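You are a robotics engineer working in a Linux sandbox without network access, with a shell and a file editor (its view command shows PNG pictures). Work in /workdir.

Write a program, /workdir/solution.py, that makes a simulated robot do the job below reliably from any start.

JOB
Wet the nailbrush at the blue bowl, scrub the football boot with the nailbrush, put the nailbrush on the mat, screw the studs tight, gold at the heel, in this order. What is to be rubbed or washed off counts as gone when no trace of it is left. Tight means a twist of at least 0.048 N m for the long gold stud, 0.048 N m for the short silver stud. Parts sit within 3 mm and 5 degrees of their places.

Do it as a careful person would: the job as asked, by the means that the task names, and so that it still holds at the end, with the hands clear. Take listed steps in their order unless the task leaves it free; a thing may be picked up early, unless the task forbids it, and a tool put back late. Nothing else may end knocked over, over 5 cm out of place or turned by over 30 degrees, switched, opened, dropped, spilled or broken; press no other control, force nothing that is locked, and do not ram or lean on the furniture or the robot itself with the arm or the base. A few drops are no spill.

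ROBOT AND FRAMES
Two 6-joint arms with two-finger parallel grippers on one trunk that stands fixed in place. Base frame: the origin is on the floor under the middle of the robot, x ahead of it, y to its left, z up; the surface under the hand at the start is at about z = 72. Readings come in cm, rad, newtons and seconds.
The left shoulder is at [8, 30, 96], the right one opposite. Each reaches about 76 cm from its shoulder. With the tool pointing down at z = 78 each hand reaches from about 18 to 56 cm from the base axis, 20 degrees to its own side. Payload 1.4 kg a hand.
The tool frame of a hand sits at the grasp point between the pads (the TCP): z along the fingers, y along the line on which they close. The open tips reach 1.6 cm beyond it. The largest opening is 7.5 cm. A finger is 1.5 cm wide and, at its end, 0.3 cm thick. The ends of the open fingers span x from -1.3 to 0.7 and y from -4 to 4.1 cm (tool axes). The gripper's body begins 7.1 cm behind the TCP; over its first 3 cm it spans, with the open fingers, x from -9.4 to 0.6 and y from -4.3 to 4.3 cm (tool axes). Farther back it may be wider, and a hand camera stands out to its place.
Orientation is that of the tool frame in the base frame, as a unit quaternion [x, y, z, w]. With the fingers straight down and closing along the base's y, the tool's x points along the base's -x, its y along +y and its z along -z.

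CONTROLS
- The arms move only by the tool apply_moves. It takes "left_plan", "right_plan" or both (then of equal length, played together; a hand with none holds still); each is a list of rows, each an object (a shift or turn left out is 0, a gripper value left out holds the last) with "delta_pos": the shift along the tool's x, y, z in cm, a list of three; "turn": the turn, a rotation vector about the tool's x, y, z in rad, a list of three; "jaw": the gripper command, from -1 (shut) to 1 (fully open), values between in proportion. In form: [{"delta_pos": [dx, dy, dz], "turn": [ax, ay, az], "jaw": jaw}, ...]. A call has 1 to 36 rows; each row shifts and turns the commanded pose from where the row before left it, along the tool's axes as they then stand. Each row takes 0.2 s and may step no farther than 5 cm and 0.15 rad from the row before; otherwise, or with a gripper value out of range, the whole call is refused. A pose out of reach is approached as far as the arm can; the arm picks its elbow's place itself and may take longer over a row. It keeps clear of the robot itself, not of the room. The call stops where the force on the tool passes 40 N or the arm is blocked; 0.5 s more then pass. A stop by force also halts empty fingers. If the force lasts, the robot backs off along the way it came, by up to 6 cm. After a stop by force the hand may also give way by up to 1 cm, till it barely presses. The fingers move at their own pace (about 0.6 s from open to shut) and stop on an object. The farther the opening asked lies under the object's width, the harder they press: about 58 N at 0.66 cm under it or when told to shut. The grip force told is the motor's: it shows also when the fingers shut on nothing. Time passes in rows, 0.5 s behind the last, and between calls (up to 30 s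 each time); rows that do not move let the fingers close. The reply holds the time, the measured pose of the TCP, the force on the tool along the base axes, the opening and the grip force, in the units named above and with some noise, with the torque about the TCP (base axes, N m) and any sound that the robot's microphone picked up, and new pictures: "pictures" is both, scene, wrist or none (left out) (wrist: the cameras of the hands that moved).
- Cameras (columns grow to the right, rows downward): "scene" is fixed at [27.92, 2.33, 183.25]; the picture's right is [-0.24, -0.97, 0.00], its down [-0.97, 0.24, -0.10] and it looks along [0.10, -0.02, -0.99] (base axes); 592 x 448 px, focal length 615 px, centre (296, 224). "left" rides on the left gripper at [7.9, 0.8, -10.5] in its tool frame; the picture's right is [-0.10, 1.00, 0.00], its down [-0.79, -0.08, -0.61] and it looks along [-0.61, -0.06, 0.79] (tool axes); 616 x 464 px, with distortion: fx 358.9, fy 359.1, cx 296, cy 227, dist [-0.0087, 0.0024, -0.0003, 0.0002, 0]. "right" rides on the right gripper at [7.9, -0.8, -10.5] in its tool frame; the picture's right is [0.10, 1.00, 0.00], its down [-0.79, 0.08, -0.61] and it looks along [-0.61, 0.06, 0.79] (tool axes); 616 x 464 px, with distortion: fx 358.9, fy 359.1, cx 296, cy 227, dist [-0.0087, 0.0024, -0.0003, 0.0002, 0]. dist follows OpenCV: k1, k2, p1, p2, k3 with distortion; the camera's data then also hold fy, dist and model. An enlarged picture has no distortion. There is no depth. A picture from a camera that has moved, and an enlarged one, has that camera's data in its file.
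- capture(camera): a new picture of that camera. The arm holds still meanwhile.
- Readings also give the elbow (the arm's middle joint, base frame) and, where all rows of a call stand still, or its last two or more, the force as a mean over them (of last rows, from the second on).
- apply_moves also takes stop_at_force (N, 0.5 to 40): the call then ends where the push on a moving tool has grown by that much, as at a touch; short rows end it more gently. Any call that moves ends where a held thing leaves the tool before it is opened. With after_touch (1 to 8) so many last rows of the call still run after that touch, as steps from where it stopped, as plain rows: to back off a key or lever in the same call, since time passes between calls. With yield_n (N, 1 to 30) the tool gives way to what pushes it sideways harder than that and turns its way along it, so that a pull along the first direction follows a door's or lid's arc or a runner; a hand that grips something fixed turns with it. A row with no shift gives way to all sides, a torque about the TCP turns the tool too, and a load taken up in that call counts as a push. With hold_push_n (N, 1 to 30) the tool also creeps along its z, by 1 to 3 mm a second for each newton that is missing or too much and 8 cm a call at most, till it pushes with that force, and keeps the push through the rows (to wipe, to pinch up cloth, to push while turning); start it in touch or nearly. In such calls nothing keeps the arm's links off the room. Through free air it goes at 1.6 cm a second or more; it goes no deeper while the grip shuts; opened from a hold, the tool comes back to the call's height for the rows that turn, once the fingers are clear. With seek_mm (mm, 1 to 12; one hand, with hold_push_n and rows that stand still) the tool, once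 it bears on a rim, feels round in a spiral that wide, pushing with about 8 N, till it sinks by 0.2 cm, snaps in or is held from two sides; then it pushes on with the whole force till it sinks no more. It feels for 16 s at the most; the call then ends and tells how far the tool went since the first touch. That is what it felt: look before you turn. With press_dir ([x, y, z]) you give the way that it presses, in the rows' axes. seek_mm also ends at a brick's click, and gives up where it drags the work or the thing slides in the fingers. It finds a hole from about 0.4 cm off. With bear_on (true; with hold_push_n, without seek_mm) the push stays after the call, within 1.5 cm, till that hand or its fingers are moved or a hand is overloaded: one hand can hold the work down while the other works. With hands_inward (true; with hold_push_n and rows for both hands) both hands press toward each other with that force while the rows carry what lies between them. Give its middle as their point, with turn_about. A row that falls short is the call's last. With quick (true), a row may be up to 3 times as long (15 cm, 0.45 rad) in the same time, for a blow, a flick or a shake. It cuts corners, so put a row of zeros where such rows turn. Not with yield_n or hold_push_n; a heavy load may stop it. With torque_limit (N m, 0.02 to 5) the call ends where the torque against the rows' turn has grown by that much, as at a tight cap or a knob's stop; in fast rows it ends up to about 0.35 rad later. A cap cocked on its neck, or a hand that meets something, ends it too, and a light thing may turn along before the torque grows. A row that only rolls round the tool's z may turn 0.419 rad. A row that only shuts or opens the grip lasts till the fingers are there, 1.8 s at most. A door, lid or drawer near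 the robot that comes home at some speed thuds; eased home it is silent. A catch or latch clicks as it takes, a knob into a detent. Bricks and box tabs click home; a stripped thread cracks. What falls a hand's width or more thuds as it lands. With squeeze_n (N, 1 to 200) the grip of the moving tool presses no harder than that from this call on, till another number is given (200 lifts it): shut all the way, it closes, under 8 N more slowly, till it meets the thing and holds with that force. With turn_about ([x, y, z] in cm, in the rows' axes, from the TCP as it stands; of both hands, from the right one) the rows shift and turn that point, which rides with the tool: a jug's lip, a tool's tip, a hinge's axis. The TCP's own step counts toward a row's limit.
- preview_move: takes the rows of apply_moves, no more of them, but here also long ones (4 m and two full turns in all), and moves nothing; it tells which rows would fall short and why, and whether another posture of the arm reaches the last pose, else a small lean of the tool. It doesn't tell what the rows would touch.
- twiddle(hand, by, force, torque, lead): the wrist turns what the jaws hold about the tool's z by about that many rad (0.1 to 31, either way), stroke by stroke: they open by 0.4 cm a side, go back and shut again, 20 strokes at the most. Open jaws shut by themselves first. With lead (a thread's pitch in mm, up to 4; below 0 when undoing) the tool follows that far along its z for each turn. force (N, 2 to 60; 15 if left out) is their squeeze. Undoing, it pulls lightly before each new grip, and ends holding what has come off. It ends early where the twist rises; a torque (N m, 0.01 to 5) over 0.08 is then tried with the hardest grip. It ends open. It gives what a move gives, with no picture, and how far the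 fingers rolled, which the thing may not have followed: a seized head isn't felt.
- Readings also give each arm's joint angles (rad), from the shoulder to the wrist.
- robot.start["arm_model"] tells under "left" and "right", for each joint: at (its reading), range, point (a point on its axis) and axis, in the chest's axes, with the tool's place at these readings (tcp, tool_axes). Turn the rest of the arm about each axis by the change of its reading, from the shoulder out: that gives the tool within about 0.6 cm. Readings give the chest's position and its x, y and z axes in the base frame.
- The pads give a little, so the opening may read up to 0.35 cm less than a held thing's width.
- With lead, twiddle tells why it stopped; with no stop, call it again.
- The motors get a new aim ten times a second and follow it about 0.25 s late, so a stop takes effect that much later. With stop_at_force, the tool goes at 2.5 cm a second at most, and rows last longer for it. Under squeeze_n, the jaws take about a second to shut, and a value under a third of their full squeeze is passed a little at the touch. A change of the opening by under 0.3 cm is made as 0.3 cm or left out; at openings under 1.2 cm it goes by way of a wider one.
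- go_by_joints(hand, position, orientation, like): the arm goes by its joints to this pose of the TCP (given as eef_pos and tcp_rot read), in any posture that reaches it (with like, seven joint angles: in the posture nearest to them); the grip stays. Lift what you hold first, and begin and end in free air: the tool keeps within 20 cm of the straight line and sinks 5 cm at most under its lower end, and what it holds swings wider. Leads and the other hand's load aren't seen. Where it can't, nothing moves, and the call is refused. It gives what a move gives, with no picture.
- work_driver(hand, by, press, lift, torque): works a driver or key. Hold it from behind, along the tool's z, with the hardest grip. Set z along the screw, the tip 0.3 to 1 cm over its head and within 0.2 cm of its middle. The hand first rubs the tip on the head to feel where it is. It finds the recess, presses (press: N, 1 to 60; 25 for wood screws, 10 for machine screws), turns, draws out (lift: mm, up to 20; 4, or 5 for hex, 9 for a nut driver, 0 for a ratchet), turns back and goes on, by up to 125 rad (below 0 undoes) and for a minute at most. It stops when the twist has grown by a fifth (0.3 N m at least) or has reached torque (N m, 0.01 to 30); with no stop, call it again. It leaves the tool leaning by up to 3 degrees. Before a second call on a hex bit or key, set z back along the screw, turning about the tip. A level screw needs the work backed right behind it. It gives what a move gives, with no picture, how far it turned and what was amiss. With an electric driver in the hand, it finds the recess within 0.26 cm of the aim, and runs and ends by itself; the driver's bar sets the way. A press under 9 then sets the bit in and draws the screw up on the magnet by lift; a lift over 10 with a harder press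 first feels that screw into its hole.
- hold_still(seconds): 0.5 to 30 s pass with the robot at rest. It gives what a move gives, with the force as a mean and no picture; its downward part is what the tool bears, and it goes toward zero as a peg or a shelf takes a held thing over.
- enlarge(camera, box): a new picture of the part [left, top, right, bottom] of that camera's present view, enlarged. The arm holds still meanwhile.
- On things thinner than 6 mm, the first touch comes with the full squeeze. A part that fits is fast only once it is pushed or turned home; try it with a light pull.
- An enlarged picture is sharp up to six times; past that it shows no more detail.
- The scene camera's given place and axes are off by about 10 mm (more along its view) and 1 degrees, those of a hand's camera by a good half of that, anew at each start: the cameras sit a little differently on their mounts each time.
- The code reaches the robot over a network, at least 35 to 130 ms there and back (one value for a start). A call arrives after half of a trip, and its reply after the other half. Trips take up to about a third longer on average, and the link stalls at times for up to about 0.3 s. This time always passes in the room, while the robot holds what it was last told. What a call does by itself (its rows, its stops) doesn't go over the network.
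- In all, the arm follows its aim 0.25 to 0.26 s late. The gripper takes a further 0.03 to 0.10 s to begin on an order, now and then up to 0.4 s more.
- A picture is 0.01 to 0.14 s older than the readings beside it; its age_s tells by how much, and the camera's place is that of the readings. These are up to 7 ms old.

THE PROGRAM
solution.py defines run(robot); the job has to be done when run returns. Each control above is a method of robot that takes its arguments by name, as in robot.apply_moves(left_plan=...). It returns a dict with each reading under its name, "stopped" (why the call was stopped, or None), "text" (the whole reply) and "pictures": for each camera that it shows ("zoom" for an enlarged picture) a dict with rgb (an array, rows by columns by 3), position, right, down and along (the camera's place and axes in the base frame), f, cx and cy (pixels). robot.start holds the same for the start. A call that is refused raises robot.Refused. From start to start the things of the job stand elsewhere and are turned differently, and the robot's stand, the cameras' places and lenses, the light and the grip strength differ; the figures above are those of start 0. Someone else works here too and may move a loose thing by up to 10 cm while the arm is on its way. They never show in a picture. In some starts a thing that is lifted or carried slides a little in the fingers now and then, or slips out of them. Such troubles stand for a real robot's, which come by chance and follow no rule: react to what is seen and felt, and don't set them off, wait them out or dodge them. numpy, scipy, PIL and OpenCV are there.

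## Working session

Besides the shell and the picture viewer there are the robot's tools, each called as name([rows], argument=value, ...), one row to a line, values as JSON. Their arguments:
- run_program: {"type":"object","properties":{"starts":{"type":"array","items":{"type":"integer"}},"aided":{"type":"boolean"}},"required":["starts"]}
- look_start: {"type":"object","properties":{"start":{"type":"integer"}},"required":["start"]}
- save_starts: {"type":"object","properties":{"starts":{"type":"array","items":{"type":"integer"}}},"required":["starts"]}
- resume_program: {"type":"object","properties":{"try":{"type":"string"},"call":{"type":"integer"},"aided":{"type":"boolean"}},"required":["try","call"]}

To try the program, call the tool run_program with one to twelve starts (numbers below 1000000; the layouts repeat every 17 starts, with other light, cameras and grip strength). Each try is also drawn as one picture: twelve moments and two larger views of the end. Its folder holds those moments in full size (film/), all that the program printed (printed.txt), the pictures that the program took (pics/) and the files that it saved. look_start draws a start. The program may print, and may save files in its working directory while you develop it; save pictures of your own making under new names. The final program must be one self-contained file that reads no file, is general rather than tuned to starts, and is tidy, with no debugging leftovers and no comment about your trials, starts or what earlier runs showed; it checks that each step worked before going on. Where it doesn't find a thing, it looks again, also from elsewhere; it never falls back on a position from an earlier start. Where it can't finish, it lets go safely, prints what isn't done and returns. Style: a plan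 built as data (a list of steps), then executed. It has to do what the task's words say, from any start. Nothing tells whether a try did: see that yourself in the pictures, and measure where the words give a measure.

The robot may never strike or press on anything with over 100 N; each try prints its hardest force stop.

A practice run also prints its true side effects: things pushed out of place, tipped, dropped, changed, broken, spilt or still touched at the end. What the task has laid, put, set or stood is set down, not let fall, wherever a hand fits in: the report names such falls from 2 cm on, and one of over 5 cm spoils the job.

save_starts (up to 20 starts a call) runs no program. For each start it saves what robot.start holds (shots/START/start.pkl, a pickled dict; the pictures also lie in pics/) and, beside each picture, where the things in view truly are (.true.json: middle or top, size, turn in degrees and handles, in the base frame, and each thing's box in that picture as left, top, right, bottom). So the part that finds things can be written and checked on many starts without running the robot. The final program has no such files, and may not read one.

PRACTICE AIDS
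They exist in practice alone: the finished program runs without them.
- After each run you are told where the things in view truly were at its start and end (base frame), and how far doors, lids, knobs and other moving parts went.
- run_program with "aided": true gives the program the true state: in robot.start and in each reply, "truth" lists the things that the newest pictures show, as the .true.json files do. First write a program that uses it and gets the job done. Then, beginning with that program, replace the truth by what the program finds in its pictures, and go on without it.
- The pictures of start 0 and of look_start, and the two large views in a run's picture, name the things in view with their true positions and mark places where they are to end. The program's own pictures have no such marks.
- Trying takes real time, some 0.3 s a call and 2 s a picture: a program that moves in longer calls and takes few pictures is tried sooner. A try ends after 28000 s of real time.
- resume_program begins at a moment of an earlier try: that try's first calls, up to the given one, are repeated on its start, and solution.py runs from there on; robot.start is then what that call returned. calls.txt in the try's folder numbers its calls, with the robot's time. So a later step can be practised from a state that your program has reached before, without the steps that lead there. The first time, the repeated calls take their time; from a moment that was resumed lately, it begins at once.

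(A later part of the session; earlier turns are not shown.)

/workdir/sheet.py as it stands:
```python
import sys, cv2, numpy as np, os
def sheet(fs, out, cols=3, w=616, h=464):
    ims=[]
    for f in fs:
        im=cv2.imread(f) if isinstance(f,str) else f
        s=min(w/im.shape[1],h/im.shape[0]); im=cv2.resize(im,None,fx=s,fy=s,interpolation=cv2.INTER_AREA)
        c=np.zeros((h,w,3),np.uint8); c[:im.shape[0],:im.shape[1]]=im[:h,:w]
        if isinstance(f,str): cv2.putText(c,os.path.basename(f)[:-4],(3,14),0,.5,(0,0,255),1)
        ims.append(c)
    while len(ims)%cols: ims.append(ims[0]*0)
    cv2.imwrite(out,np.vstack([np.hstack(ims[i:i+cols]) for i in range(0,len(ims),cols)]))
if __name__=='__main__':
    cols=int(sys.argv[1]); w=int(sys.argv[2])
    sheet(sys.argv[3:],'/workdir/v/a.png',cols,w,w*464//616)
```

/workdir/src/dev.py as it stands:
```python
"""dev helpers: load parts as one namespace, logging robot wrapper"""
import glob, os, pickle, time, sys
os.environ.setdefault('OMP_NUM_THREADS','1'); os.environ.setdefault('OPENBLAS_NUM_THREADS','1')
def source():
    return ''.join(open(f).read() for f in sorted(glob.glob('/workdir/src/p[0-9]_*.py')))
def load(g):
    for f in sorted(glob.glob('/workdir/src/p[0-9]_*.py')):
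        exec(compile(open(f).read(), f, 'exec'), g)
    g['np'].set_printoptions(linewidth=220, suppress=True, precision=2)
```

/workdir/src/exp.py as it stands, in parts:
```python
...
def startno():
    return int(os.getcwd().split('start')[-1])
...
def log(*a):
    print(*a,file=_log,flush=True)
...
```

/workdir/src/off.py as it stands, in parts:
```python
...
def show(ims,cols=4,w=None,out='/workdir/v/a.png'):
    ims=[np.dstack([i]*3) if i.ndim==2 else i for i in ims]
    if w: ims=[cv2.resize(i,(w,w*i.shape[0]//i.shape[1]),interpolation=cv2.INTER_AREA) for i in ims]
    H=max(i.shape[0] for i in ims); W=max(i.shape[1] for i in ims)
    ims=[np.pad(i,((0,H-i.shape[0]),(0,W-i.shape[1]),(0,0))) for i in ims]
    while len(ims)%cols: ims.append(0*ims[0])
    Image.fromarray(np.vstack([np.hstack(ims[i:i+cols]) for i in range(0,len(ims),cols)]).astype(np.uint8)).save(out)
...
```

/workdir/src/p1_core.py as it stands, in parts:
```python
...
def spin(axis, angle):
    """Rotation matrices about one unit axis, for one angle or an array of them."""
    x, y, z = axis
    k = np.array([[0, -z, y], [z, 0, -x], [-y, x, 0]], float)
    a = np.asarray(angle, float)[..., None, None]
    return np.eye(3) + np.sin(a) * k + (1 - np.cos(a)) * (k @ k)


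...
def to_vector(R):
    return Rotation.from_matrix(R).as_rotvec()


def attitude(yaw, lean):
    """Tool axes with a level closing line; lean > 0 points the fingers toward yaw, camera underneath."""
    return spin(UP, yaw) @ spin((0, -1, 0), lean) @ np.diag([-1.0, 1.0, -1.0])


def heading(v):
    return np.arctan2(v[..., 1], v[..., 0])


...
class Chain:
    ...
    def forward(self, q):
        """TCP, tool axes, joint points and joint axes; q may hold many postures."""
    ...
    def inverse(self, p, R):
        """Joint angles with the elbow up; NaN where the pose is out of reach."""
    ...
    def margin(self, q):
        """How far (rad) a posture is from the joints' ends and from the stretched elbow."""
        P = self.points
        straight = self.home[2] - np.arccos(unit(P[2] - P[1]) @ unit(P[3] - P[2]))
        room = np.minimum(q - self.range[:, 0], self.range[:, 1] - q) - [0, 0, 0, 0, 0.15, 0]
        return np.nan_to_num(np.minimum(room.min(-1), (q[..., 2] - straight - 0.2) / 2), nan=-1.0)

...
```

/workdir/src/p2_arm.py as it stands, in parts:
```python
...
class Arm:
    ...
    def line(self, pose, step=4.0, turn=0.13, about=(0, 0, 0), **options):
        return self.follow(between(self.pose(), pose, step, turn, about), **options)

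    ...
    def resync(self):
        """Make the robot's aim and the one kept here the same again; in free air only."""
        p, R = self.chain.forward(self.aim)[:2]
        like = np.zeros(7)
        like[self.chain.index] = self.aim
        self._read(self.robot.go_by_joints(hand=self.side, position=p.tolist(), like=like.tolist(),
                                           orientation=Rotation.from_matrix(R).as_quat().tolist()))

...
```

```bash
cd /workdir; for s in 35 52; do echo == $s; cut -c1-150 runs/012_start$s/log.txt | grep -v centre| head -8; done;  echo == 1;  grep -A200 -m1 swing runs/012_start1/log.txt | cut -c1-170 | head -34; echo == 18; grep -A200 -m1 swing runs/012_start18/log.txt | cut -c1-190 | grep -v "see\|^shut" | sed 's/; the comm.*//'; python3 sheet.py 4 450 runs/012_start35/fit00[1-4].jpg runs/012_start52/fit00[1-4].jpg
```

```text
== 35
  see 1 g 0.57 mid [32.09 24.52 74.  ] tilt 0.5 yaw 5.3 in [ 1.83 -0.21  2.88] truth [32.5 24.6 74.1] -175/0
  see 2 g 0.48 mid [32.36 24.63 74.09] tilt 1.3 yaw 5.6 in [ 5.2  -0.03  4.15] truth [32.5 24.6 74.1] -175/0
  see 3 g 0.50 mid [32.36 24.7  74.03] tilt 1.7 yaw 6.0 in [5.34 0.43 5.02] truth [32.5 24.6 74.1] -175/0
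  see 4 g 0.49 mid [32.3  24.69 73.96] tilt 1.4 yaw 5.1 in [4.95 0.26 5.21] truth [32.5 24.6 74.1] -175/0
  see 5 g 0.13 mid [32.48 24.49 74.  ] tilt 9.7 yaw -0.1 in [ 7.51 -0.8   6.4 ] truth [32.5 24.6 74.1] -175/0
  see 6 g 0.20 mid [32.77 24.36 74.09] tilt 11.8 yaw 0.1 in [ 7.84 -0.97  6.38] truth [32.5 24.6 74.1] -175/0
firm t51 at [2.75 0.92 9.27] yaw 5.0 open 0.00 grip 8.1 F [ 0.79  1.42 -2.25] M [-0.03, -0.09, -0.07]  
== 52
  see 1 g 0.57 mid [32.05 24.48 73.93] tilt 0.5 yaw 5.3 in [ 1.96 -0.26  2.92] truth [32.5 24.6 74.1] -175/0
  see 2 g 0.14 mid [32.01 24.35 73.89] tilt 1.8 yaw 1.1 in [ 5.26 -0.08  3.95] truth [33.  25.2 74. ] -172/35
  see 3 g 0.15 mid [32.13 24.46 73.63] tilt 5.4 yaw -0.4 in [5.35 0.46 4.79] truth [33.  25.2 74. ] -172/35
  see 4 g 0.11 mid [31.89 24.38 73.75] tilt 11.5 yaw -1.6 in [6.41 0.12 4.95] truth [33.  25.2 74. ] -172/35
  see 5 g 0.11 mid [31.81 24.21 74.06] tilt 10.9 yaw -2.0 in [7.01 0.08 4.34] truth [33.  25.2 74. ] -172/35
  see 6 g 0.00 mid [31.78 24.09 73.94] tilt 2.9 yaw -1.9 in [10.05  0.33  3.7 ] truth [33.  25.2 74. ] -172/35
firm t52 at [ 4.66 -0.38  8.14] yaw -3.7 open 0.00 grip 7.4 F [ 0.86 -0.64 -1.65] M [0.01, -0.01, 0.0]  
== 1
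swing -109.71049366347708 60.28950633652292
washer 0.44 [-0.05 -0.03  0.03]
  see 5 s 0.53 mid [47.03 11.09 87.61] tilt 0.7 yaw 31.8 in [0.35 0.   1.25] truth [47.1 11.2 87.6] -148/0
washer 0.37 [-0.12 -0.05  0.04] tip [ 0.03 -0.03  0.18]
down t46 at [-0.06 -0.05 -0.09] yaw 32.5 open 1.59 grip 32.6 F [-0.5  -0.51  5.14] M [-0.14, 0.11, 0.01]  
first t51 at [-0.06 -0.1  -0.22] yaw -81.0 open 1.59 grip 32.5 F [-6.   0.1  0.5] M [0.05, 0.17, 0.05]  
lift t52 at [-0.08 -0.05 -0.25] yaw -82.4 open 1.59 grip 33.2 F [-2.42 -2.97 -9.43] M [-0.16, 0.08, 0.04]  
  see 6 s 0.54 mid [46.93 10.99 87.17] tilt 0.4 yaw -83.0 in [ 0.32 -0.01  1.3 ] truth [47.1 11.2 87.3] 97/0
washer 0.30 [-0.08 -0.09 -0.19] tip [ 0.01 -0.03 -0.07]
ENGAGED
  see 7 s 0.52 mid [46.89 10.95 87.11] tilt 0.3 yaw -83.1 in [0.32 0.   1.31] truth [47.1 11.2 87.3] 97/0
swing -109.7545858103406 60.2454141896594
stroke0 span 147 t67 at [-0.42 -0.43  0.45] yaw -109.9 open 1.63 grip 9.1 F [-8.3 -0.9 -1.6] M [-0.04, 0.07, 0.06]  
  see 8 s 0.43 mid [46.69 11.   87.17] tilt 1.2 yaw -110.6 in [ 0.27 -0.    0.92] truth [47.1 11.2 87.3] -51/0
  height 0.240 turned 148 total 262
stroke1 span 119 t80 at [-0.21 -0.24  0.44] yaw -109.8 open 1.62 grip 11.8 F [-8.8 -0.4  0.6] M [-0.03, 0.03, 0.02]  
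  see 9 s 0.41 mid [46.75 11.17 87.16] tilt 1.3 yaw -110.6 in [0.25 0.05 1.03] truth [47.1 11.2 87.3] -111/0
  height 0.231 turned 60 total 322
stroke2 span 119 t92 at [-0.09 -0.08  0.45] yaw -109.5 open 1.83 grip 5.9 F [-7.6  0.2 -1.1] M [-0.03, 0.03, 0.06]  
  see 10 s 0.34 mid [46.83 11.17 87.17] tilt 0.7 yaw -109.8 in [0.24 0.06 0.98] truth [47.1 11.2 87.3] 175/0
  height 0.241 turned 74 total 396
stroke3 span 120 t104 at [-0.07 -0.03  0.45] yaw -109.1 open 1.86 grip 7.5 F [-7.8  0.2 -0.5] M [-0.06, 0.02, 0.07]  
  see 11 s 0.32 mid [46.99 11.39 87.2 ] tilt 1.4 yaw -111.9 in [0.37 0.12 0.97] truth [47.1 11.2 87.3] 110/0
  height 0.265 turned 65 total 461
stroke4 span 118 t116 at [-0.22 -0.29  0.43] yaw -109.4 open 1.63 grip 13.0 F [-7.9 -0.9 -0.8] M [-0.02, 0.01, 0.06]  
  see 12 s 0.50 mid [46.68 10.99 87.09] tilt 0.3 yaw -109.6 in [0.11 0.03 1.21] truth [47.1 11.2 87.2] 10/0
  height 0.165 turned 100 total 561
stroke5 span 120 t128 at [-0.04  0.04  0.38] yaw -109.2 open 1.84 grip 13.0 F [-7.   0.6 -1.8] M [-0.05, 0.05, 0.05]  
  see 13 s 0.37 mid [46.5  10.32 86.96] tilt 4.1 yaw -118.2 in [-0.36  0.17  1.94] truth [47.1 11.2 87.2] -73/0
  height 0.027 turned 83 total 644
stroke6 span 112 t139 at [0.11 0.51 0.36] yaw -109.0 open 1.63 grip 10.3 F [-7.7  0.9 -0.5] M [0.0, 0.08, 0.04]  
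  see 14 s 0.40 mid [46.62 10.95 86.96] tilt 5.5 yaw -110.9 in [-0.08 -0.06  1.54] truth [47.1 11.2 87.2] -169/0
  height 0.034 turned 96 total 740
stroke7 span 119 t151 at [0.17 0.55 0.37] yaw -109.0 open 1.65 grip 8.3 F [-7.1 -0.4  0. ] M [0.0, 0.05, 0.05]  
== 18
swing -97.84176176156116 47.15823823843884
washer 0.46 [ 0.01 -0.04  0.02]
washer 0.33 [-0.17 -0.12  0.04] tip [-0.32 -0.02  0.07]
washer 0.36 [-0.14  0.05  0.07] tip [0.13 0.08 0.18]
washer 0.38 [-0.18 -0.15 -0.06] tip [-0.05 -0.02  0.26]
down t51 at [ 0.01  0.02 -0.02] yaw 32.0 open 1.58 grip 30.5 F [-0.81 -0.87  4.41] M [0.11, 0.1, -0.02]  
first t56 at [-0.01 -0.16 -0.1 ] yaw -81.9 open 1.58 grip 30.8 F [-7.5  0.6 -0.2] M [0.06, 0.16, 0.08]  
lift t58 at [-0.04 -0.11 -0.09] yaw -83.2 open 1.58 grip 30.5 F [ -6.04  -1.99 -10.22] M [-0.03, 0.1, 0.04]  
washer 0.28 [-0.04  0.15  0.04] tip [-0.01 -0.3  -0.13]
ENGAGED
swing -102.891676797101 47.108323202899015
stroke0 span 139 t68 at [0.29 0.21 0.64] yaw 27.6 open 1.64 grip 13.1 F [-4.3  4.6 -2. ] M [0.02, 0.01, -0.07] stopped in row 4 (left hand): the torque grew by the amount asked
  height 0.412 turned 8 total 122
stroke1 span 128 t80 at [-0.16 -0.4   0.57] yaw -101.1 open 1.64 grip 10.2 F [-9.3 -1.8 -2.3] M [0.08, 0.06, 0.06]  
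  height 0.418 turned 130 total 252
stroke2 span 121 t92 at [-0.05 -0.29  0.8 ] yaw -100.3 open 1.67 grip 7.3 F [-9.4 -1.5 -2.5] M [0.05, -0.02, 0.06]  
  height 0.405 turned 119 total 371
stroke3 span 122 t104 at [ 0.01 -0.08  0.61] yaw -100.3 open 1.64 grip 10.1 F [-9.2 -1.4  0. ] M [0.1, 0.02, 0.05]  
  height 0.368 turned 120 total 491
stroke4 span 122 t116 at [-0.03 -0.18  0.51] yaw -100.2 open 1.64 grip 11.6 F [-9.9 -1.  -2.2] M [0.09, 0.05, 0.01]  
  height 0.332 turned 120 total 611
stroke5 span 122 t128 at [-0.01 -0.1   0.54] yaw -100.5 open 1.64 grip 10.7 F [-8.7 -1.  -2.5] M [0.08, 0.04, 0.07]  
  height 0.311 turned 120 total 731
stroke6 span 122 t140 at [-0.05 -0.28  0.51] yaw -100.5 open 1.64 grip 10.8 F [-7.7 -1.5 -2.5] M [0.04, 0.04, 0.05]  
  height 0.272 turned 120 total 851
stroke7 span 122 t152 at [-0.04 -0.25  0.51] yaw -100.6 open 1.64 grip 11.7 F [-8.4 -0.7 -2.5] M [0.05, 0.05, 0.08]  
  height 0.271 turned 121 total 972
stroke8 span 121 t164 at [-0.02 -0.13  0.57] yaw -100.1 open 1.64 grip 11.8 F [-8.9 -1.3 -1.9] M [0.08, 0.06, 0.06]  
  height 0.233 turned 119 total 1091
stroke9 span 122 t176 at [-0.03 -0.16  0.52] yaw -100.6 open 1.67 grip 6.6 F [-8.4 -1.5 -1.4] M [0.04, 0.05, 0.03]  
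  height 0.214 turned 120 total 1211
stroke10 span 122 t188 at [-0.03 -0.2   0.52] yaw -100.4 open 1.64 grip 8.9 F [-9.4 -1.6 -3.5] M [0.06, 0.07, 0.01]  
  height 0.178 turned 121 total 1332
stroke11 span 122 t200 at [-0.05 -0.23  0.53] yaw -100.9 open 1.64 grip 11.5 F [-9.4 -0.2 -2.3] M [0.02, 0.05, 0.05]  
  height 0.129 turned 119 total 1451
stroke12 span 122 t212 at [-0.07 -0.28  0.51] yaw -100.6 open 1.64 grip 9.6 F [-8.4 -1.4 -2.8] M [0.04, 0.04, 0.07]  
  height 0.116 turned 121 total 1572
stroke13 span 121 t224 at [-0.07 -0.3   0.51] yaw -100.4 open 1.64 grip 10.0 F [-8.3 -1.6 -2.1] M [0.05, 0.01, 0.06]  
  height 0.079 turned 120 total 1692
stroke14 span 122 t236 at [-0.09 -0.35  0.56] yaw -101.2 open 1.67 grip 5.6 F [-9.9 -1.5 -2. ] M [0.0, -0.02, 0.05]  
  height 0.063 turned 119 total 1811
stroke15 span 50 t248 at [ 0.18 -0.14  0.57] yaw -29.6 open 1.64 grip 9.7 F [ 6.8 -5.  -2. ] M [-0.06, 0.04, 0.06]  
  height 0.127 turned 50 total 1861
stroke16 span 50 t259 at [ 0.4  -0.04  0.65] yaw -17.7 open 1.67 grip 5.6 F [ 7.8 -5.3 -3.4] M [0.02, 0.08, 0.07]  
  height 0.138 turned 47 total 1908
stroke17 span 50 t270 at [0.65 0.07 0.72] yaw -5.8 open 1.64 grip 6.3 F [ 8.  -4.9 -3.6] M [0.03, -0.01, 0.06]  
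  height 0.096 turned 48 total 1956
stroke18 span 50 t278 at [ 0.21 -0.05  0.88] yaw -53.8 open 1.64 grip 6.8 F [-3.9 -0.5 -2.7] M [-0.02, -0.03, 0.11]  
  height 0.093 turned 48 total 2004
stroke19 span 50 t289 at [0.11 0.16 0.61] yaw -41.9 open 1.67 grip 7.1 F [-2.7  0.1 -2.2] M [-0.11, -0.03, 0.12]  
  height 0.091 turned 48 total 2052
stroke20 span 50 t298 at [0.14 0.18 0.7 ] yaw -0.9 open 1.67 grip 7.6 F [-2.3  3.1 -1. ] M [0.0, -0.02, -0.05] stopped in row 4 (left hand): the torque grew by the amount asked
  height 0.118 turned 17 total 2069
F5 span 30 t306 at [-0.06  0.22  0.92] yaw -26.5 open 1.86 grip 5.8 F [ 4.03 -2.95 -0.79] M [0.08, 0.1, 0.06]  
  F 5 turned 0 total 2069
F8 span 30 t316 at [-0.01  0.2   0.89] yaw -26.6 open 1.86 grip 11.1 F [ 4.01 -3.1  -1.32] M [0.07, 0.08, 0.1]  
  F 8 turned 0 total 2069
F8 span 30 t325 at [-0.09  0.24  0.95] yaw -26.7 open 1.86 grip 10.9 F [ 4.17 -3.37 -0.49] M [0.02, 0.09, 0.05]  
  F 8 turned 0 total 2069
F12 span 30 t333 at [-0.16  0.27  0.9 ] yaw -26.6 open 1.83 grip 15.9 F [ 2.5  -2.62  0.18] M [-0.04, 0.02, 0.15]  
  F 12 turned 0 total 2069
F12 span 30 t342 at [-0.12  0.28  0.83] yaw -26.3 open 1.83 grip 14.8 F [ 4.47 -3.54 -0.48] M [0.0, 0.1, 0.18]  
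  F 12 turned 0 total 2069
F16 span 30 t351 at [-0.08  0.24  0.99] yaw -26.4 open 1.83 grip 18.1 F [ 1.96 -2.63  0.49] M [-0.05, -0.04, 0.15]  
  F 16 turned 0 total 2069
F24 span 30 t360 at [-0.18  0.29  0.76] yaw -25.7 open 1.83 grip 25.5 F [ 2.97 -3.64 -0.06] M [0.03, 0.09, 0.32]  
  F 24 turned 0 total 2069
F36 span 30 t368 at [-0.13  0.28  0.93] yaw -25.9 open 1.80 grip 35.8 F [ 2.46 -3.42 -0.02] M [-0.03, 0.09, 0.31]  
  F 36 turned 0 total 2069
F58 span 30 t377 at [-0.16  0.26  0.79] yaw -24.0 open 1.77 grip 56.0 F [ 3.73 -4.61  0.08] M [-0.09, 0.24, 0.71]  
  F 58 turned 0 total 2069
F58 span 30 t385 at [-0.1   0.27  0.87] yaw -24.3 open 1.80 grip 55.8 F [ 2.9  -4.42  0.01] M [-0.11, 0.13, 0.68]  
  F 58 turned 0 total 2069
```

View /workdir/v/a.png

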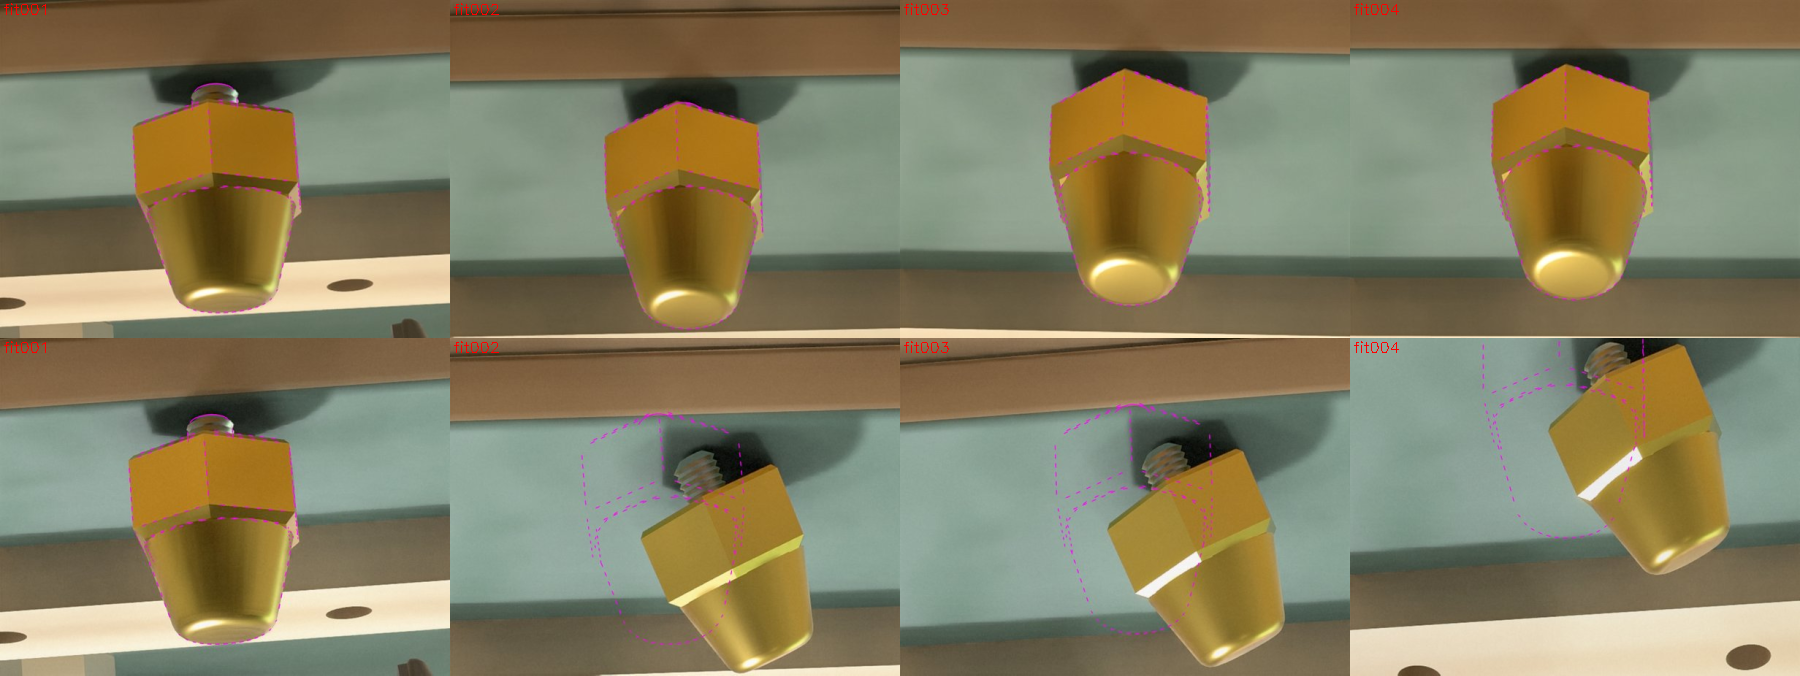

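```bash
cd /workdir; sed -n 16,26p runs/012_start35/calls.txt | cut -c1-250; grep -A200 "stroke7" runs/012_start1/log.txt | cut -c1-150 | grep -v "see\|^shut" | sed 's/; the comm.*//' | paste - - | sed 's/F \[.*M/M/' | cut -c1-170;  python3 sheet.py 4 450 runs/012_start1/fit00[6-9].jpg runs/012_start1/fit01[0-3].jpg runs/012_start1/film/0[4-7]*.png; ls runs/012_start1/film | head -20
```

```text
16 18.6 s enlarge
17 19.7 s apply_moves
18 20.7 s apply_moves
19 21.7 s apply_moves
20 22.7 s apply_moves
21 23.5 s apply_moves
22 23.6 s enlarge
23 25.1 s apply_moves
24 26.2 s apply_moves
25 27.2 s apply_moves
26 28.0 s apply_moves
stroke7 span 119 t151 at [0.17 0.55 0.37] yaw -109.0 open 1.65 grip 8.3 M [0.0, 0.05, 0.05]  	  height 0.012 turned 60 total 800
stroke8 span 119 t163 at [0.21 0.6  0.36] yaw -108.7 open 1.66 grip 7.5 M [-0.04, 0.04, 0.06]  	  height 0.073 turned 59 total 859
stroke9 span 120 t175 at [0.14 0.43 0.34] yaw -108.8 open 1.63 grip 10.3 M [-0.01, 0.05, 0.07]  	  height 0.087 turned 61 total 920
stroke10 span 120 t186 at [0.14 0.51 0.38] yaw -108.7 open 1.63 grip 10.7 M [-0.01, 0.07, 0.04]  	  height -0.031 turned 59 total 979
stroke11 span 119 t198 at [-1.27 -0.11  0.37] yaw -109.3 open 0.00 grip 8.5 M [-0.08, 0.01, 0.05]  	  height 0.065 turned 309 total 1288
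stroke12 span 112 t211 at [-1.38 -0.    0.44] yaw -109.3 open 0.00 grip 19.0 M [-0.04, 0.02, 0.02]  	  height 0.055 turned -18 total 1270
stroke13 span 130 t224 at [-1.55 -0.32  0.41] yaw -109.4 open 0.00 grip 20.2 M [-0.09, 0.01, 0.06]  	  height 0.096 turned 319 total 1589
stroke14 span 112 t236 at [-1.4  -0.18  0.4 ] yaw -109.1 open 0.00 grip 17.1 M [-0.05, 0.02, 0.04]  	  height 0.073 turned -2 total 1587
stroke15 span 113 t248 at [-1.31  0.05  0.34] yaw -109.0 open 0.00 grip 18.4 M [-0.07, -0.01, 0.08]  	  height 0.098 turned 1 total 1588
stroke16 span 113 t261 at [-1.34 -0.07  0.39] yaw -109.4 open 0.00 grip 18.5 M [-0.02, 0.04, 0.04]  	  height 0.081 turned 0 total 1588
stroke17 span 113 t273 at [-1.58 -0.24  0.37] yaw -109.3 open 0.00 grip 17.3 M [-0.08, 0.01, 0.04]  	  height 0.191 turned 319 total 1907
stroke18 span 50 t285 at [-0.71 -0.41  0.43] yaw -46.3 open 0.00 grip 18.0 M [-0.04, -0.05, 0.03]  	  height 0.160 turned -4 total 1903
F5 span 30 t295 at [-0.65 -0.49  0.49] yaw -42.8 open 0.00 grip 11.8 M [-0.06, -0.02, 0.03]  	  F 5 turned 5 total 1908
F8 span 30 t304 at [-0.59 -0.55  0.55] yaw -48.0 open 0.00 grip 17.7 M [0.0, -0.07, 0.08]  	  F 8 turned -6 total 1902
F8 span 30 t314 at [-0.61 -0.55  0.51] yaw -42.1 open 0.00 grip 17.7 M [-0.04, -0.07, 0.07]  	  F 8 turned 6 total 1908
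F12 span 30 t324 at [-0.54 -0.57  0.63] yaw -48.1 open 0.00 grip 15.6 M [-0.01, -0.03, 0.05]  	  F 12 turned -7 total 1901
F12 span 30 t334 at [-0.63 -0.54  0.51] yaw -41.1 open 0.00 grip 9.0 M [-0.03, -0.06, 0.05]  	  F 12 turned 5 total 1906
F16 span 30 t343 at [-0.57 -0.54  0.54] yaw -45.9 open 0.00 grip 0.0 M [-0.03, -0.06, 0.02]  	  F 16 turned -3 total 1903
F24 span 30 t353 at [-0.59 -0.5   0.51] yaw -42.7 open 0.00 grip 11.1 M [-0.01, -0.06, 0.03]  	  F 24 turned 6 total 1909
F36 span 30 t362 at [-0.5 -0.6  0.6] yaw -49.1 open 0.00 grip 11.9 M [-0.03, -0.06, 0.01]  	  F 36 turned -11 total 1898
F58 span 30 t370 at [-0.55 -0.57  0.49] yaw -38.1 open 0.00 grip 42.5 M [-0.02, -0.05, 0.06]  	  F 58 turned 4 total 1902
F58 span 30 t379 at [-0.5  -0.6   0.58] yaw -42.1 open 0.00 grip 42.3 M [-0.02, -0.04, 0.04]  	  F 58 turned 1 total 1903
00_0s.png
01_19s.png
02_46s.png
03_67s.png
04_88s.png
05_105s.png
06_147s.png
07_182s.png
08_220s.png
09_261s.png
10_340s.png
11_381s.png
```

View /workdir/v/a.png

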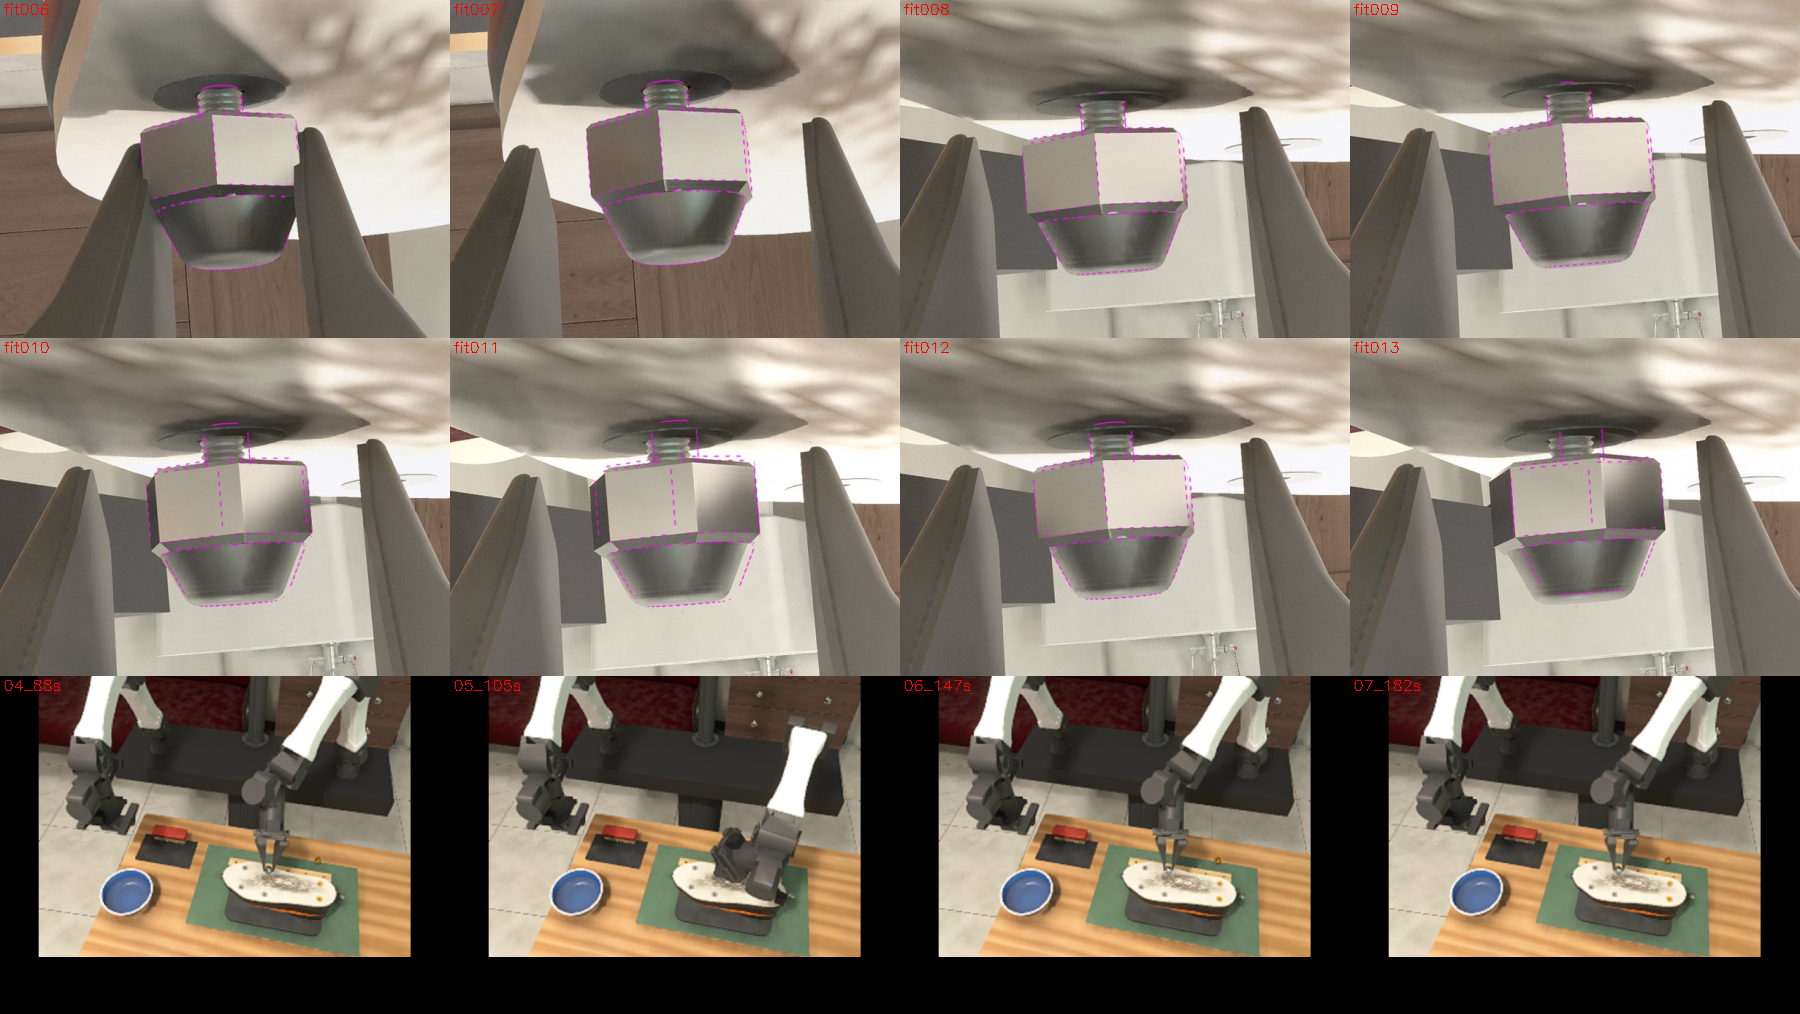

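```bash
cd /workdir
cat > solution.py <<'E'
import sys; sys.path.insert(0,'/workdir/src')
import dev,pickle,time; dev.load(globals()); exec(open('/workdir/src/exp.py').read())
def run(robot):
    L=Arm(robot,'left'); L.resync(); rng=np.random.default_rng(startno()); out=[]
    p0,R0=L.chain.forward(L.aim)[:2]
    def row(a,b): return {'delta_pos':(a[1].T@(b[0]-a[0])).tolist(),'turn':to_vector(a[1].T@b[1]).tolist()}
    log(robot.preview_move(left_plan=[row((p0,R0),(p0,R0))]))
    while len(out)<500:
        p=np.array([rng.uniform(20,42),rng.uniform(-12,46),rng.choice([73.5,73.5,73.5,rng.uniform(74,100)])]); az=heading(p-L.base)
        R=attitude(az+rng.uniform(-2,2),rng.uniform(-.7,.85))@spin(UP,0); q=L.chain.inverse(p,R)
        if L.chain.margin(q)<.02: continue
        qs=L.aim+(q-L.aim)*np.linspace(0,1,7)[:,None]; P=list(zip(*L.chain.forward(qs)[:2]))
        try: r=robot.preview_move(left_plan=[row(a,b) for a,b in zip(P,P[1:])])['text']
        except robot.Refused as e: r='REFUSED '+str(e)
        out.append((p,R,q,r))
    pickle.dump(out,open('prev.pkl','wb'))
E
echo
```

```text
(no output)
```

run_program(starts=[1,18,35])

```text
start 1: the program ran to its end; ended at 53 s after 502 calls; force stops 0; side effects: none; picture: runs/013_start1/film.png
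truly, at the start (base frame, cm): nailbrush middle [31.9, -20.1, 74.1], turned 90.0 degrees; blue bowl middle [54.4, -24.8, 74.5], turned -122.0 degrees; football boot middle [50.0, 14.0, 82.0], turned -90.0 degrees; mat top [36.5, -20.0, 72.3], turned -90.0 degrees; long gold stud middle [32.5, 24.6, 74.1], turned -175.0 degrees; long gold stud middle [32.5, 12.6, 74.1], turned -98.0 degrees; short silver stud middle [42.7, 31.4, 73.9], turned 116.0 degrees; short silver stud middle [40.4, 21.9, 73.9], turned 146.0 degrees; short silver stud middle [32.6, 3.8, 73.9], turned 123.0 degrees; short silver stud middle [43.1, -1.1, 73.9], turned 108.0 degrees; iron shoe last middle [50.0, 14.0, 79.0], turned -90.0 degrees; small green work board middle [45.0, 14.0, 72.9], turned -90.0 degrees
truly, at the end (base frame, cm): nailbrush middle [31.9, -20.1, 74.1], turned 90.0 degrees; blue bowl middle [54.4, -24.8, 74.5], turned -122.0 degrees; football boot middle [50.0, 14.0, 82.0], turned -90.0 degrees; mat top [36.5, -20.0, 72.3], turned -90.0 degrees; long gold stud middle [32.5, 24.6, 74.1], turned -175.0 degrees; long gold stud middle [32.5, 12.6, 74.1], turned -98.0 degrees; short silver stud middle [42.7, 31.4, 73.9], turned 116.0 degrees; short silver stud middle [40.4, 21.9, 73.9], turned 146.0 degrees; short silver stud middle [32.6, 3.8, 73.9], turned 123.0 degrees; short silver stud middle [43.1, -1.1, 73.9], turned 108.0 degrees; iron shoe last middle [50.0, 14.0, 79.0], turned -90.0 degrees; small green work board middle [45.0, 14.0, 72.9], turned -90.0 degrees

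start 18: the program ran to its end; ended at 23 s after 502 calls; force stops 0; side effects: none; picture: runs/013_start18/film.png
truly, at the start (base frame, cm): nailbrush middle [31.9, -20.1, 74.1], turned 90.0 degrees; blue bowl middle [54.4, -24.8, 74.5], turned -122.0 degrees; football boot middle [50.0, 14.0, 82.0], turned -90.0 degrees; mat top [36.5, -20.0, 72.3], turned -90.0 degrees; long gold stud middle [32.5, 24.6, 74.1], turned -175.0 degrees; long gold stud middle [32.5, 12.6, 74.1], turned -98.0 degrees; short silver stud middle [42.7, 31.4, 73.9], turned 116.0 degrees; short silver stud middle [40.4, 21.9, 73.9], turned 146.0 degrees; short silver stud middle [32.6, 3.8, 73.9], turned 123.0 degrees; short silver stud middle [43.1, -1.1, 73.9], turned 108.0 degrees; iron shoe last middle [50.0, 14.0, 79.0], turned -90.0 degrees; small green work board middle [45.0, 14.0, 72.9], turned -90.0 degrees; leaflet middle [80.9, 48.5, 85.3], turned -90.0 degrees
truly, at the end (base frame, cm): nailbrush middle [31.9, -20.1, 74.1], turned 90.0 degrees; blue bowl middle [54.4, -24.8, 74.5], turned -122.0 degrees; football boot middle [50.0, 14.0, 82.0], turned -90.0 degrees; mat top [36.5, -20.0, 72.3], turned -90.0 degrees; long gold stud middle [32.5, 24.6, 74.1], turned -175.0 degrees; long gold stud middle [32.5, 12.6, 74.1], turned -98.0 degrees; short silver stud middle [42.7, 31.4, 73.9], turned 116.0 degrees; short silver stud middle [40.4, 21.9, 73.9], turned 146.0 degrees; short silver stud middle [32.6, 3.8, 73.9], turned 123.0 degrees; short silver stud middle [43.1, -1.1, 73.9], turned 108.0 degrees; iron shoe last middle [50.0, 14.0, 79.0], turned -90.0 degrees; small green work board middle [45.0, 14.0, 72.9], turned -90.0 degrees;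 leaflet middle [80.9, 48.5, 85.3], turned -90.0 degrees

start 35: the program ran to its end; ended at 56 s after 502 calls; force stops 0; side effects: none; picture: runs/013_start35/film.png
truly, at the start (base frame, cm): nailbrush middle [31.9, -20.1, 74.1], turned 90.0 degrees; blue bowl middle [54.4, -24.8, 74.5], turned -122.0 degrees; football boot middle [50.0, 14.0, 82.0], turned -90.0 degrees; mat top [36.5, -20.0, 72.3], turned -90.0 degrees; long gold stud middle [32.5, 24.6, 74.1], turned -175.0 degrees; long gold stud middle [32.5, 12.6, 74.1], turned -98.0 degrees; short silver stud middle [42.7, 31.4, 73.9], turned 116.0 degrees; short silver stud middle [40.4, 21.9, 73.9], turned 146.0 degrees; short silver stud middle [32.6, 3.8, 73.9], turned 123.0 degrees; short silver stud middle [43.1, -1.1, 73.9], turned 108.0 degrees; iron shoe last middle [50.0, 14.0, 79.0], turned -90.0 degrees; small green work board middle [45.0, 14.0, 72.9], turned -90.0 degrees; leaflet middle [80.9, 48.5, 85.3], turned -90.0 degrees
truly, at the end (base frame, cm): nailbrush middle [31.9, -20.1, 74.1], turned 90.0 degrees; blue bowl middle [54.4, -24.8, 74.5], turned -122.0 degrees; football boot middle [50.0, 14.0, 82.0], turned -90.0 degrees; mat top [36.5, -20.0, 72.3], turned -90.0 degrees; long gold stud middle [32.5, 24.6, 74.1], turned -175.0 degrees; long gold stud middle [32.5, 12.6, 74.1], turned -98.0 degrees; short silver stud middle [42.7, 31.4, 73.9], turned 116.0 degrees; short silver stud middle [40.4, 21.9, 73.9], turned 146.0 degrees; short silver stud middle [32.6, 3.8, 73.9], turned 123.0 degrees; short silver stud middle [43.1, -1.1, 73.9], turned 108.0 degrees; iron shoe last middle [50.0, 14.0, 79.0], turned -90.0 degrees; small green work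 board middle [45.0, 14.0, 72.9], turned -90.0 degrees; leaflet middle [80.9, 48.5, 85.3], turned -90.0 degrees
```

```bash
cd /workdir; cut -c1-700 runs/013_start1/log.txt; cat > /tmp/t3.py <<'E'
exec(open('/workdir/src/off.py').read())
import re,collections
O=sum([pickle.load(open(f'runs/013_start{s}/prev.pkl','rb')) for s in (1,18,35)],[])
c=collections.Counter(re.sub(r'-?\d+(\.\d+)?','#',o[3])[:330] for o in O)
for k,v in c.most_common(8): print(v,k,'\n')
E
python3 /tmp/t3.py
```

```text
{'stopped': None, 'text': 'every row is in reach', 'every row is in reach': '', 'pictures': {}}
1278 every row is in reach 

134 left hand would fall short: row # (row #: the arm would meet the robot's body; short by # cm and # rad; no clear posture reaches the last pose from here; it does with the tool turned by [#, #, #] rad about the base axes) 

28 left hand would fall short: row #, # (row #: the arm would meet the robot's body; short by # cm and # rad; no clear posture reaches the last pose from here) 

26 left hand would fall short: row #, # (row #: the arm would meet the robot's body; short by # cm and # rad; no clear posture reaches the last pose from here; it does with the tool turned by [#, #, #] rad about the base axes) 

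26 left hand would fall short: row # (row #: the arm would meet the robot's body; short by # cm and # rad; no clear posture reaches the last pose from here) 

6 left hand would fall short: row #, #, # (row #: the arm would meet the robot's body; short by # cm and # rad; no clear posture reaches the last pose from here) 

1 left hand would fall short: row #, #, # (row #: the arm would meet the robot's body; short by # cm and # rad; no clear posture reaches the last pose from here; it does with the tool turned by [#, #, #] rad about the base axes) 

1 left hand would fall short: row # (row #: the arm would meet the robot's body; short by # cm and # rad; another posture of the arm reaches the last pose) 
```

```bash
cd /workdir; cat > /tmp/t3.py <<'E'
exec(open('/workdir/src/off.py').read())
O=sum([pickle.load(open(f'runs/013_start{s}/prev.pkl','rb')) for s in (1,18,35)],[])
st=pickle.load(open('shots/0/start.pkl','rb'))
class Rb: start=st
L=Arm(Rb,'left')
bad=np.array(['no clear' in o[3] for o in O]); q=np.array([o[2] for o in O])
p,R,J,A=L.chain.forward(q)
import matplotlib; matplotlib.use('Agg')
E
python3 -c "import matplotlib" 2>&1; sed -i '$d' /tmp/t3.py; cat >> /tmp/t3.py <<'E'
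print(L.chain.points, L.chain.range)
pts={'cam':p+R@L.mount[0],'J4':J[:,3],'J5':J[:,4],'J6':J[:,5],'body':p+R@[-4.35,0,-12],'tcp':p}
ims=[]
for k,P in pts.items():
    im=np.full((600,600,3),255,np.uint8)
    for x in range(0,50,5): cv2.line(im,(x*12,0),(x*12,600),(220,220,220)); cv2.putText(im,str(x),(x*12,595),0,.4,(0,0,0))
    for z in range(70,120,5): cv2.line(im,(0,600-(z-68)*12),(600,600-(z-68)*12),(220,220,220)); cv2.putText(im,str(z),(0,600-(z-68)*12),0,.4,(0,0,0))
    for a,b in zip(P,bad): cv2.circle(im,(int(a[0]*12),int(600-(a[2]-68)*12)),2,(255,0,0) if b else (0,150,0),-1)
    cv2.putText(im,k,(300,20),0,.7,(0,0,0)); ims.append(im)
show(ims,3)
E
python3 /tmp/t3.py
```

```text
Traceback (most recent call last):
  File "<string>", line 1, in <module>
    import matplotlib
ModuleNotFoundError: No module named 'matplotlib'
[[  5.99  30.    91.92]
 [  7.99  30.    96.01]
 [ 19.82  30.03 119.61]
 [ 44.    30.09 112.44]
 [ 48.    30.1  105.06]
 [ 44.07  30.14 101.51]] [[-2.58  3.02]
 [-1.54  2.06]
 [ 0.03  3.05]
 [-1.54  1.54]
 [ 0.03  3.11]
 [-2.06  2.06]]
```

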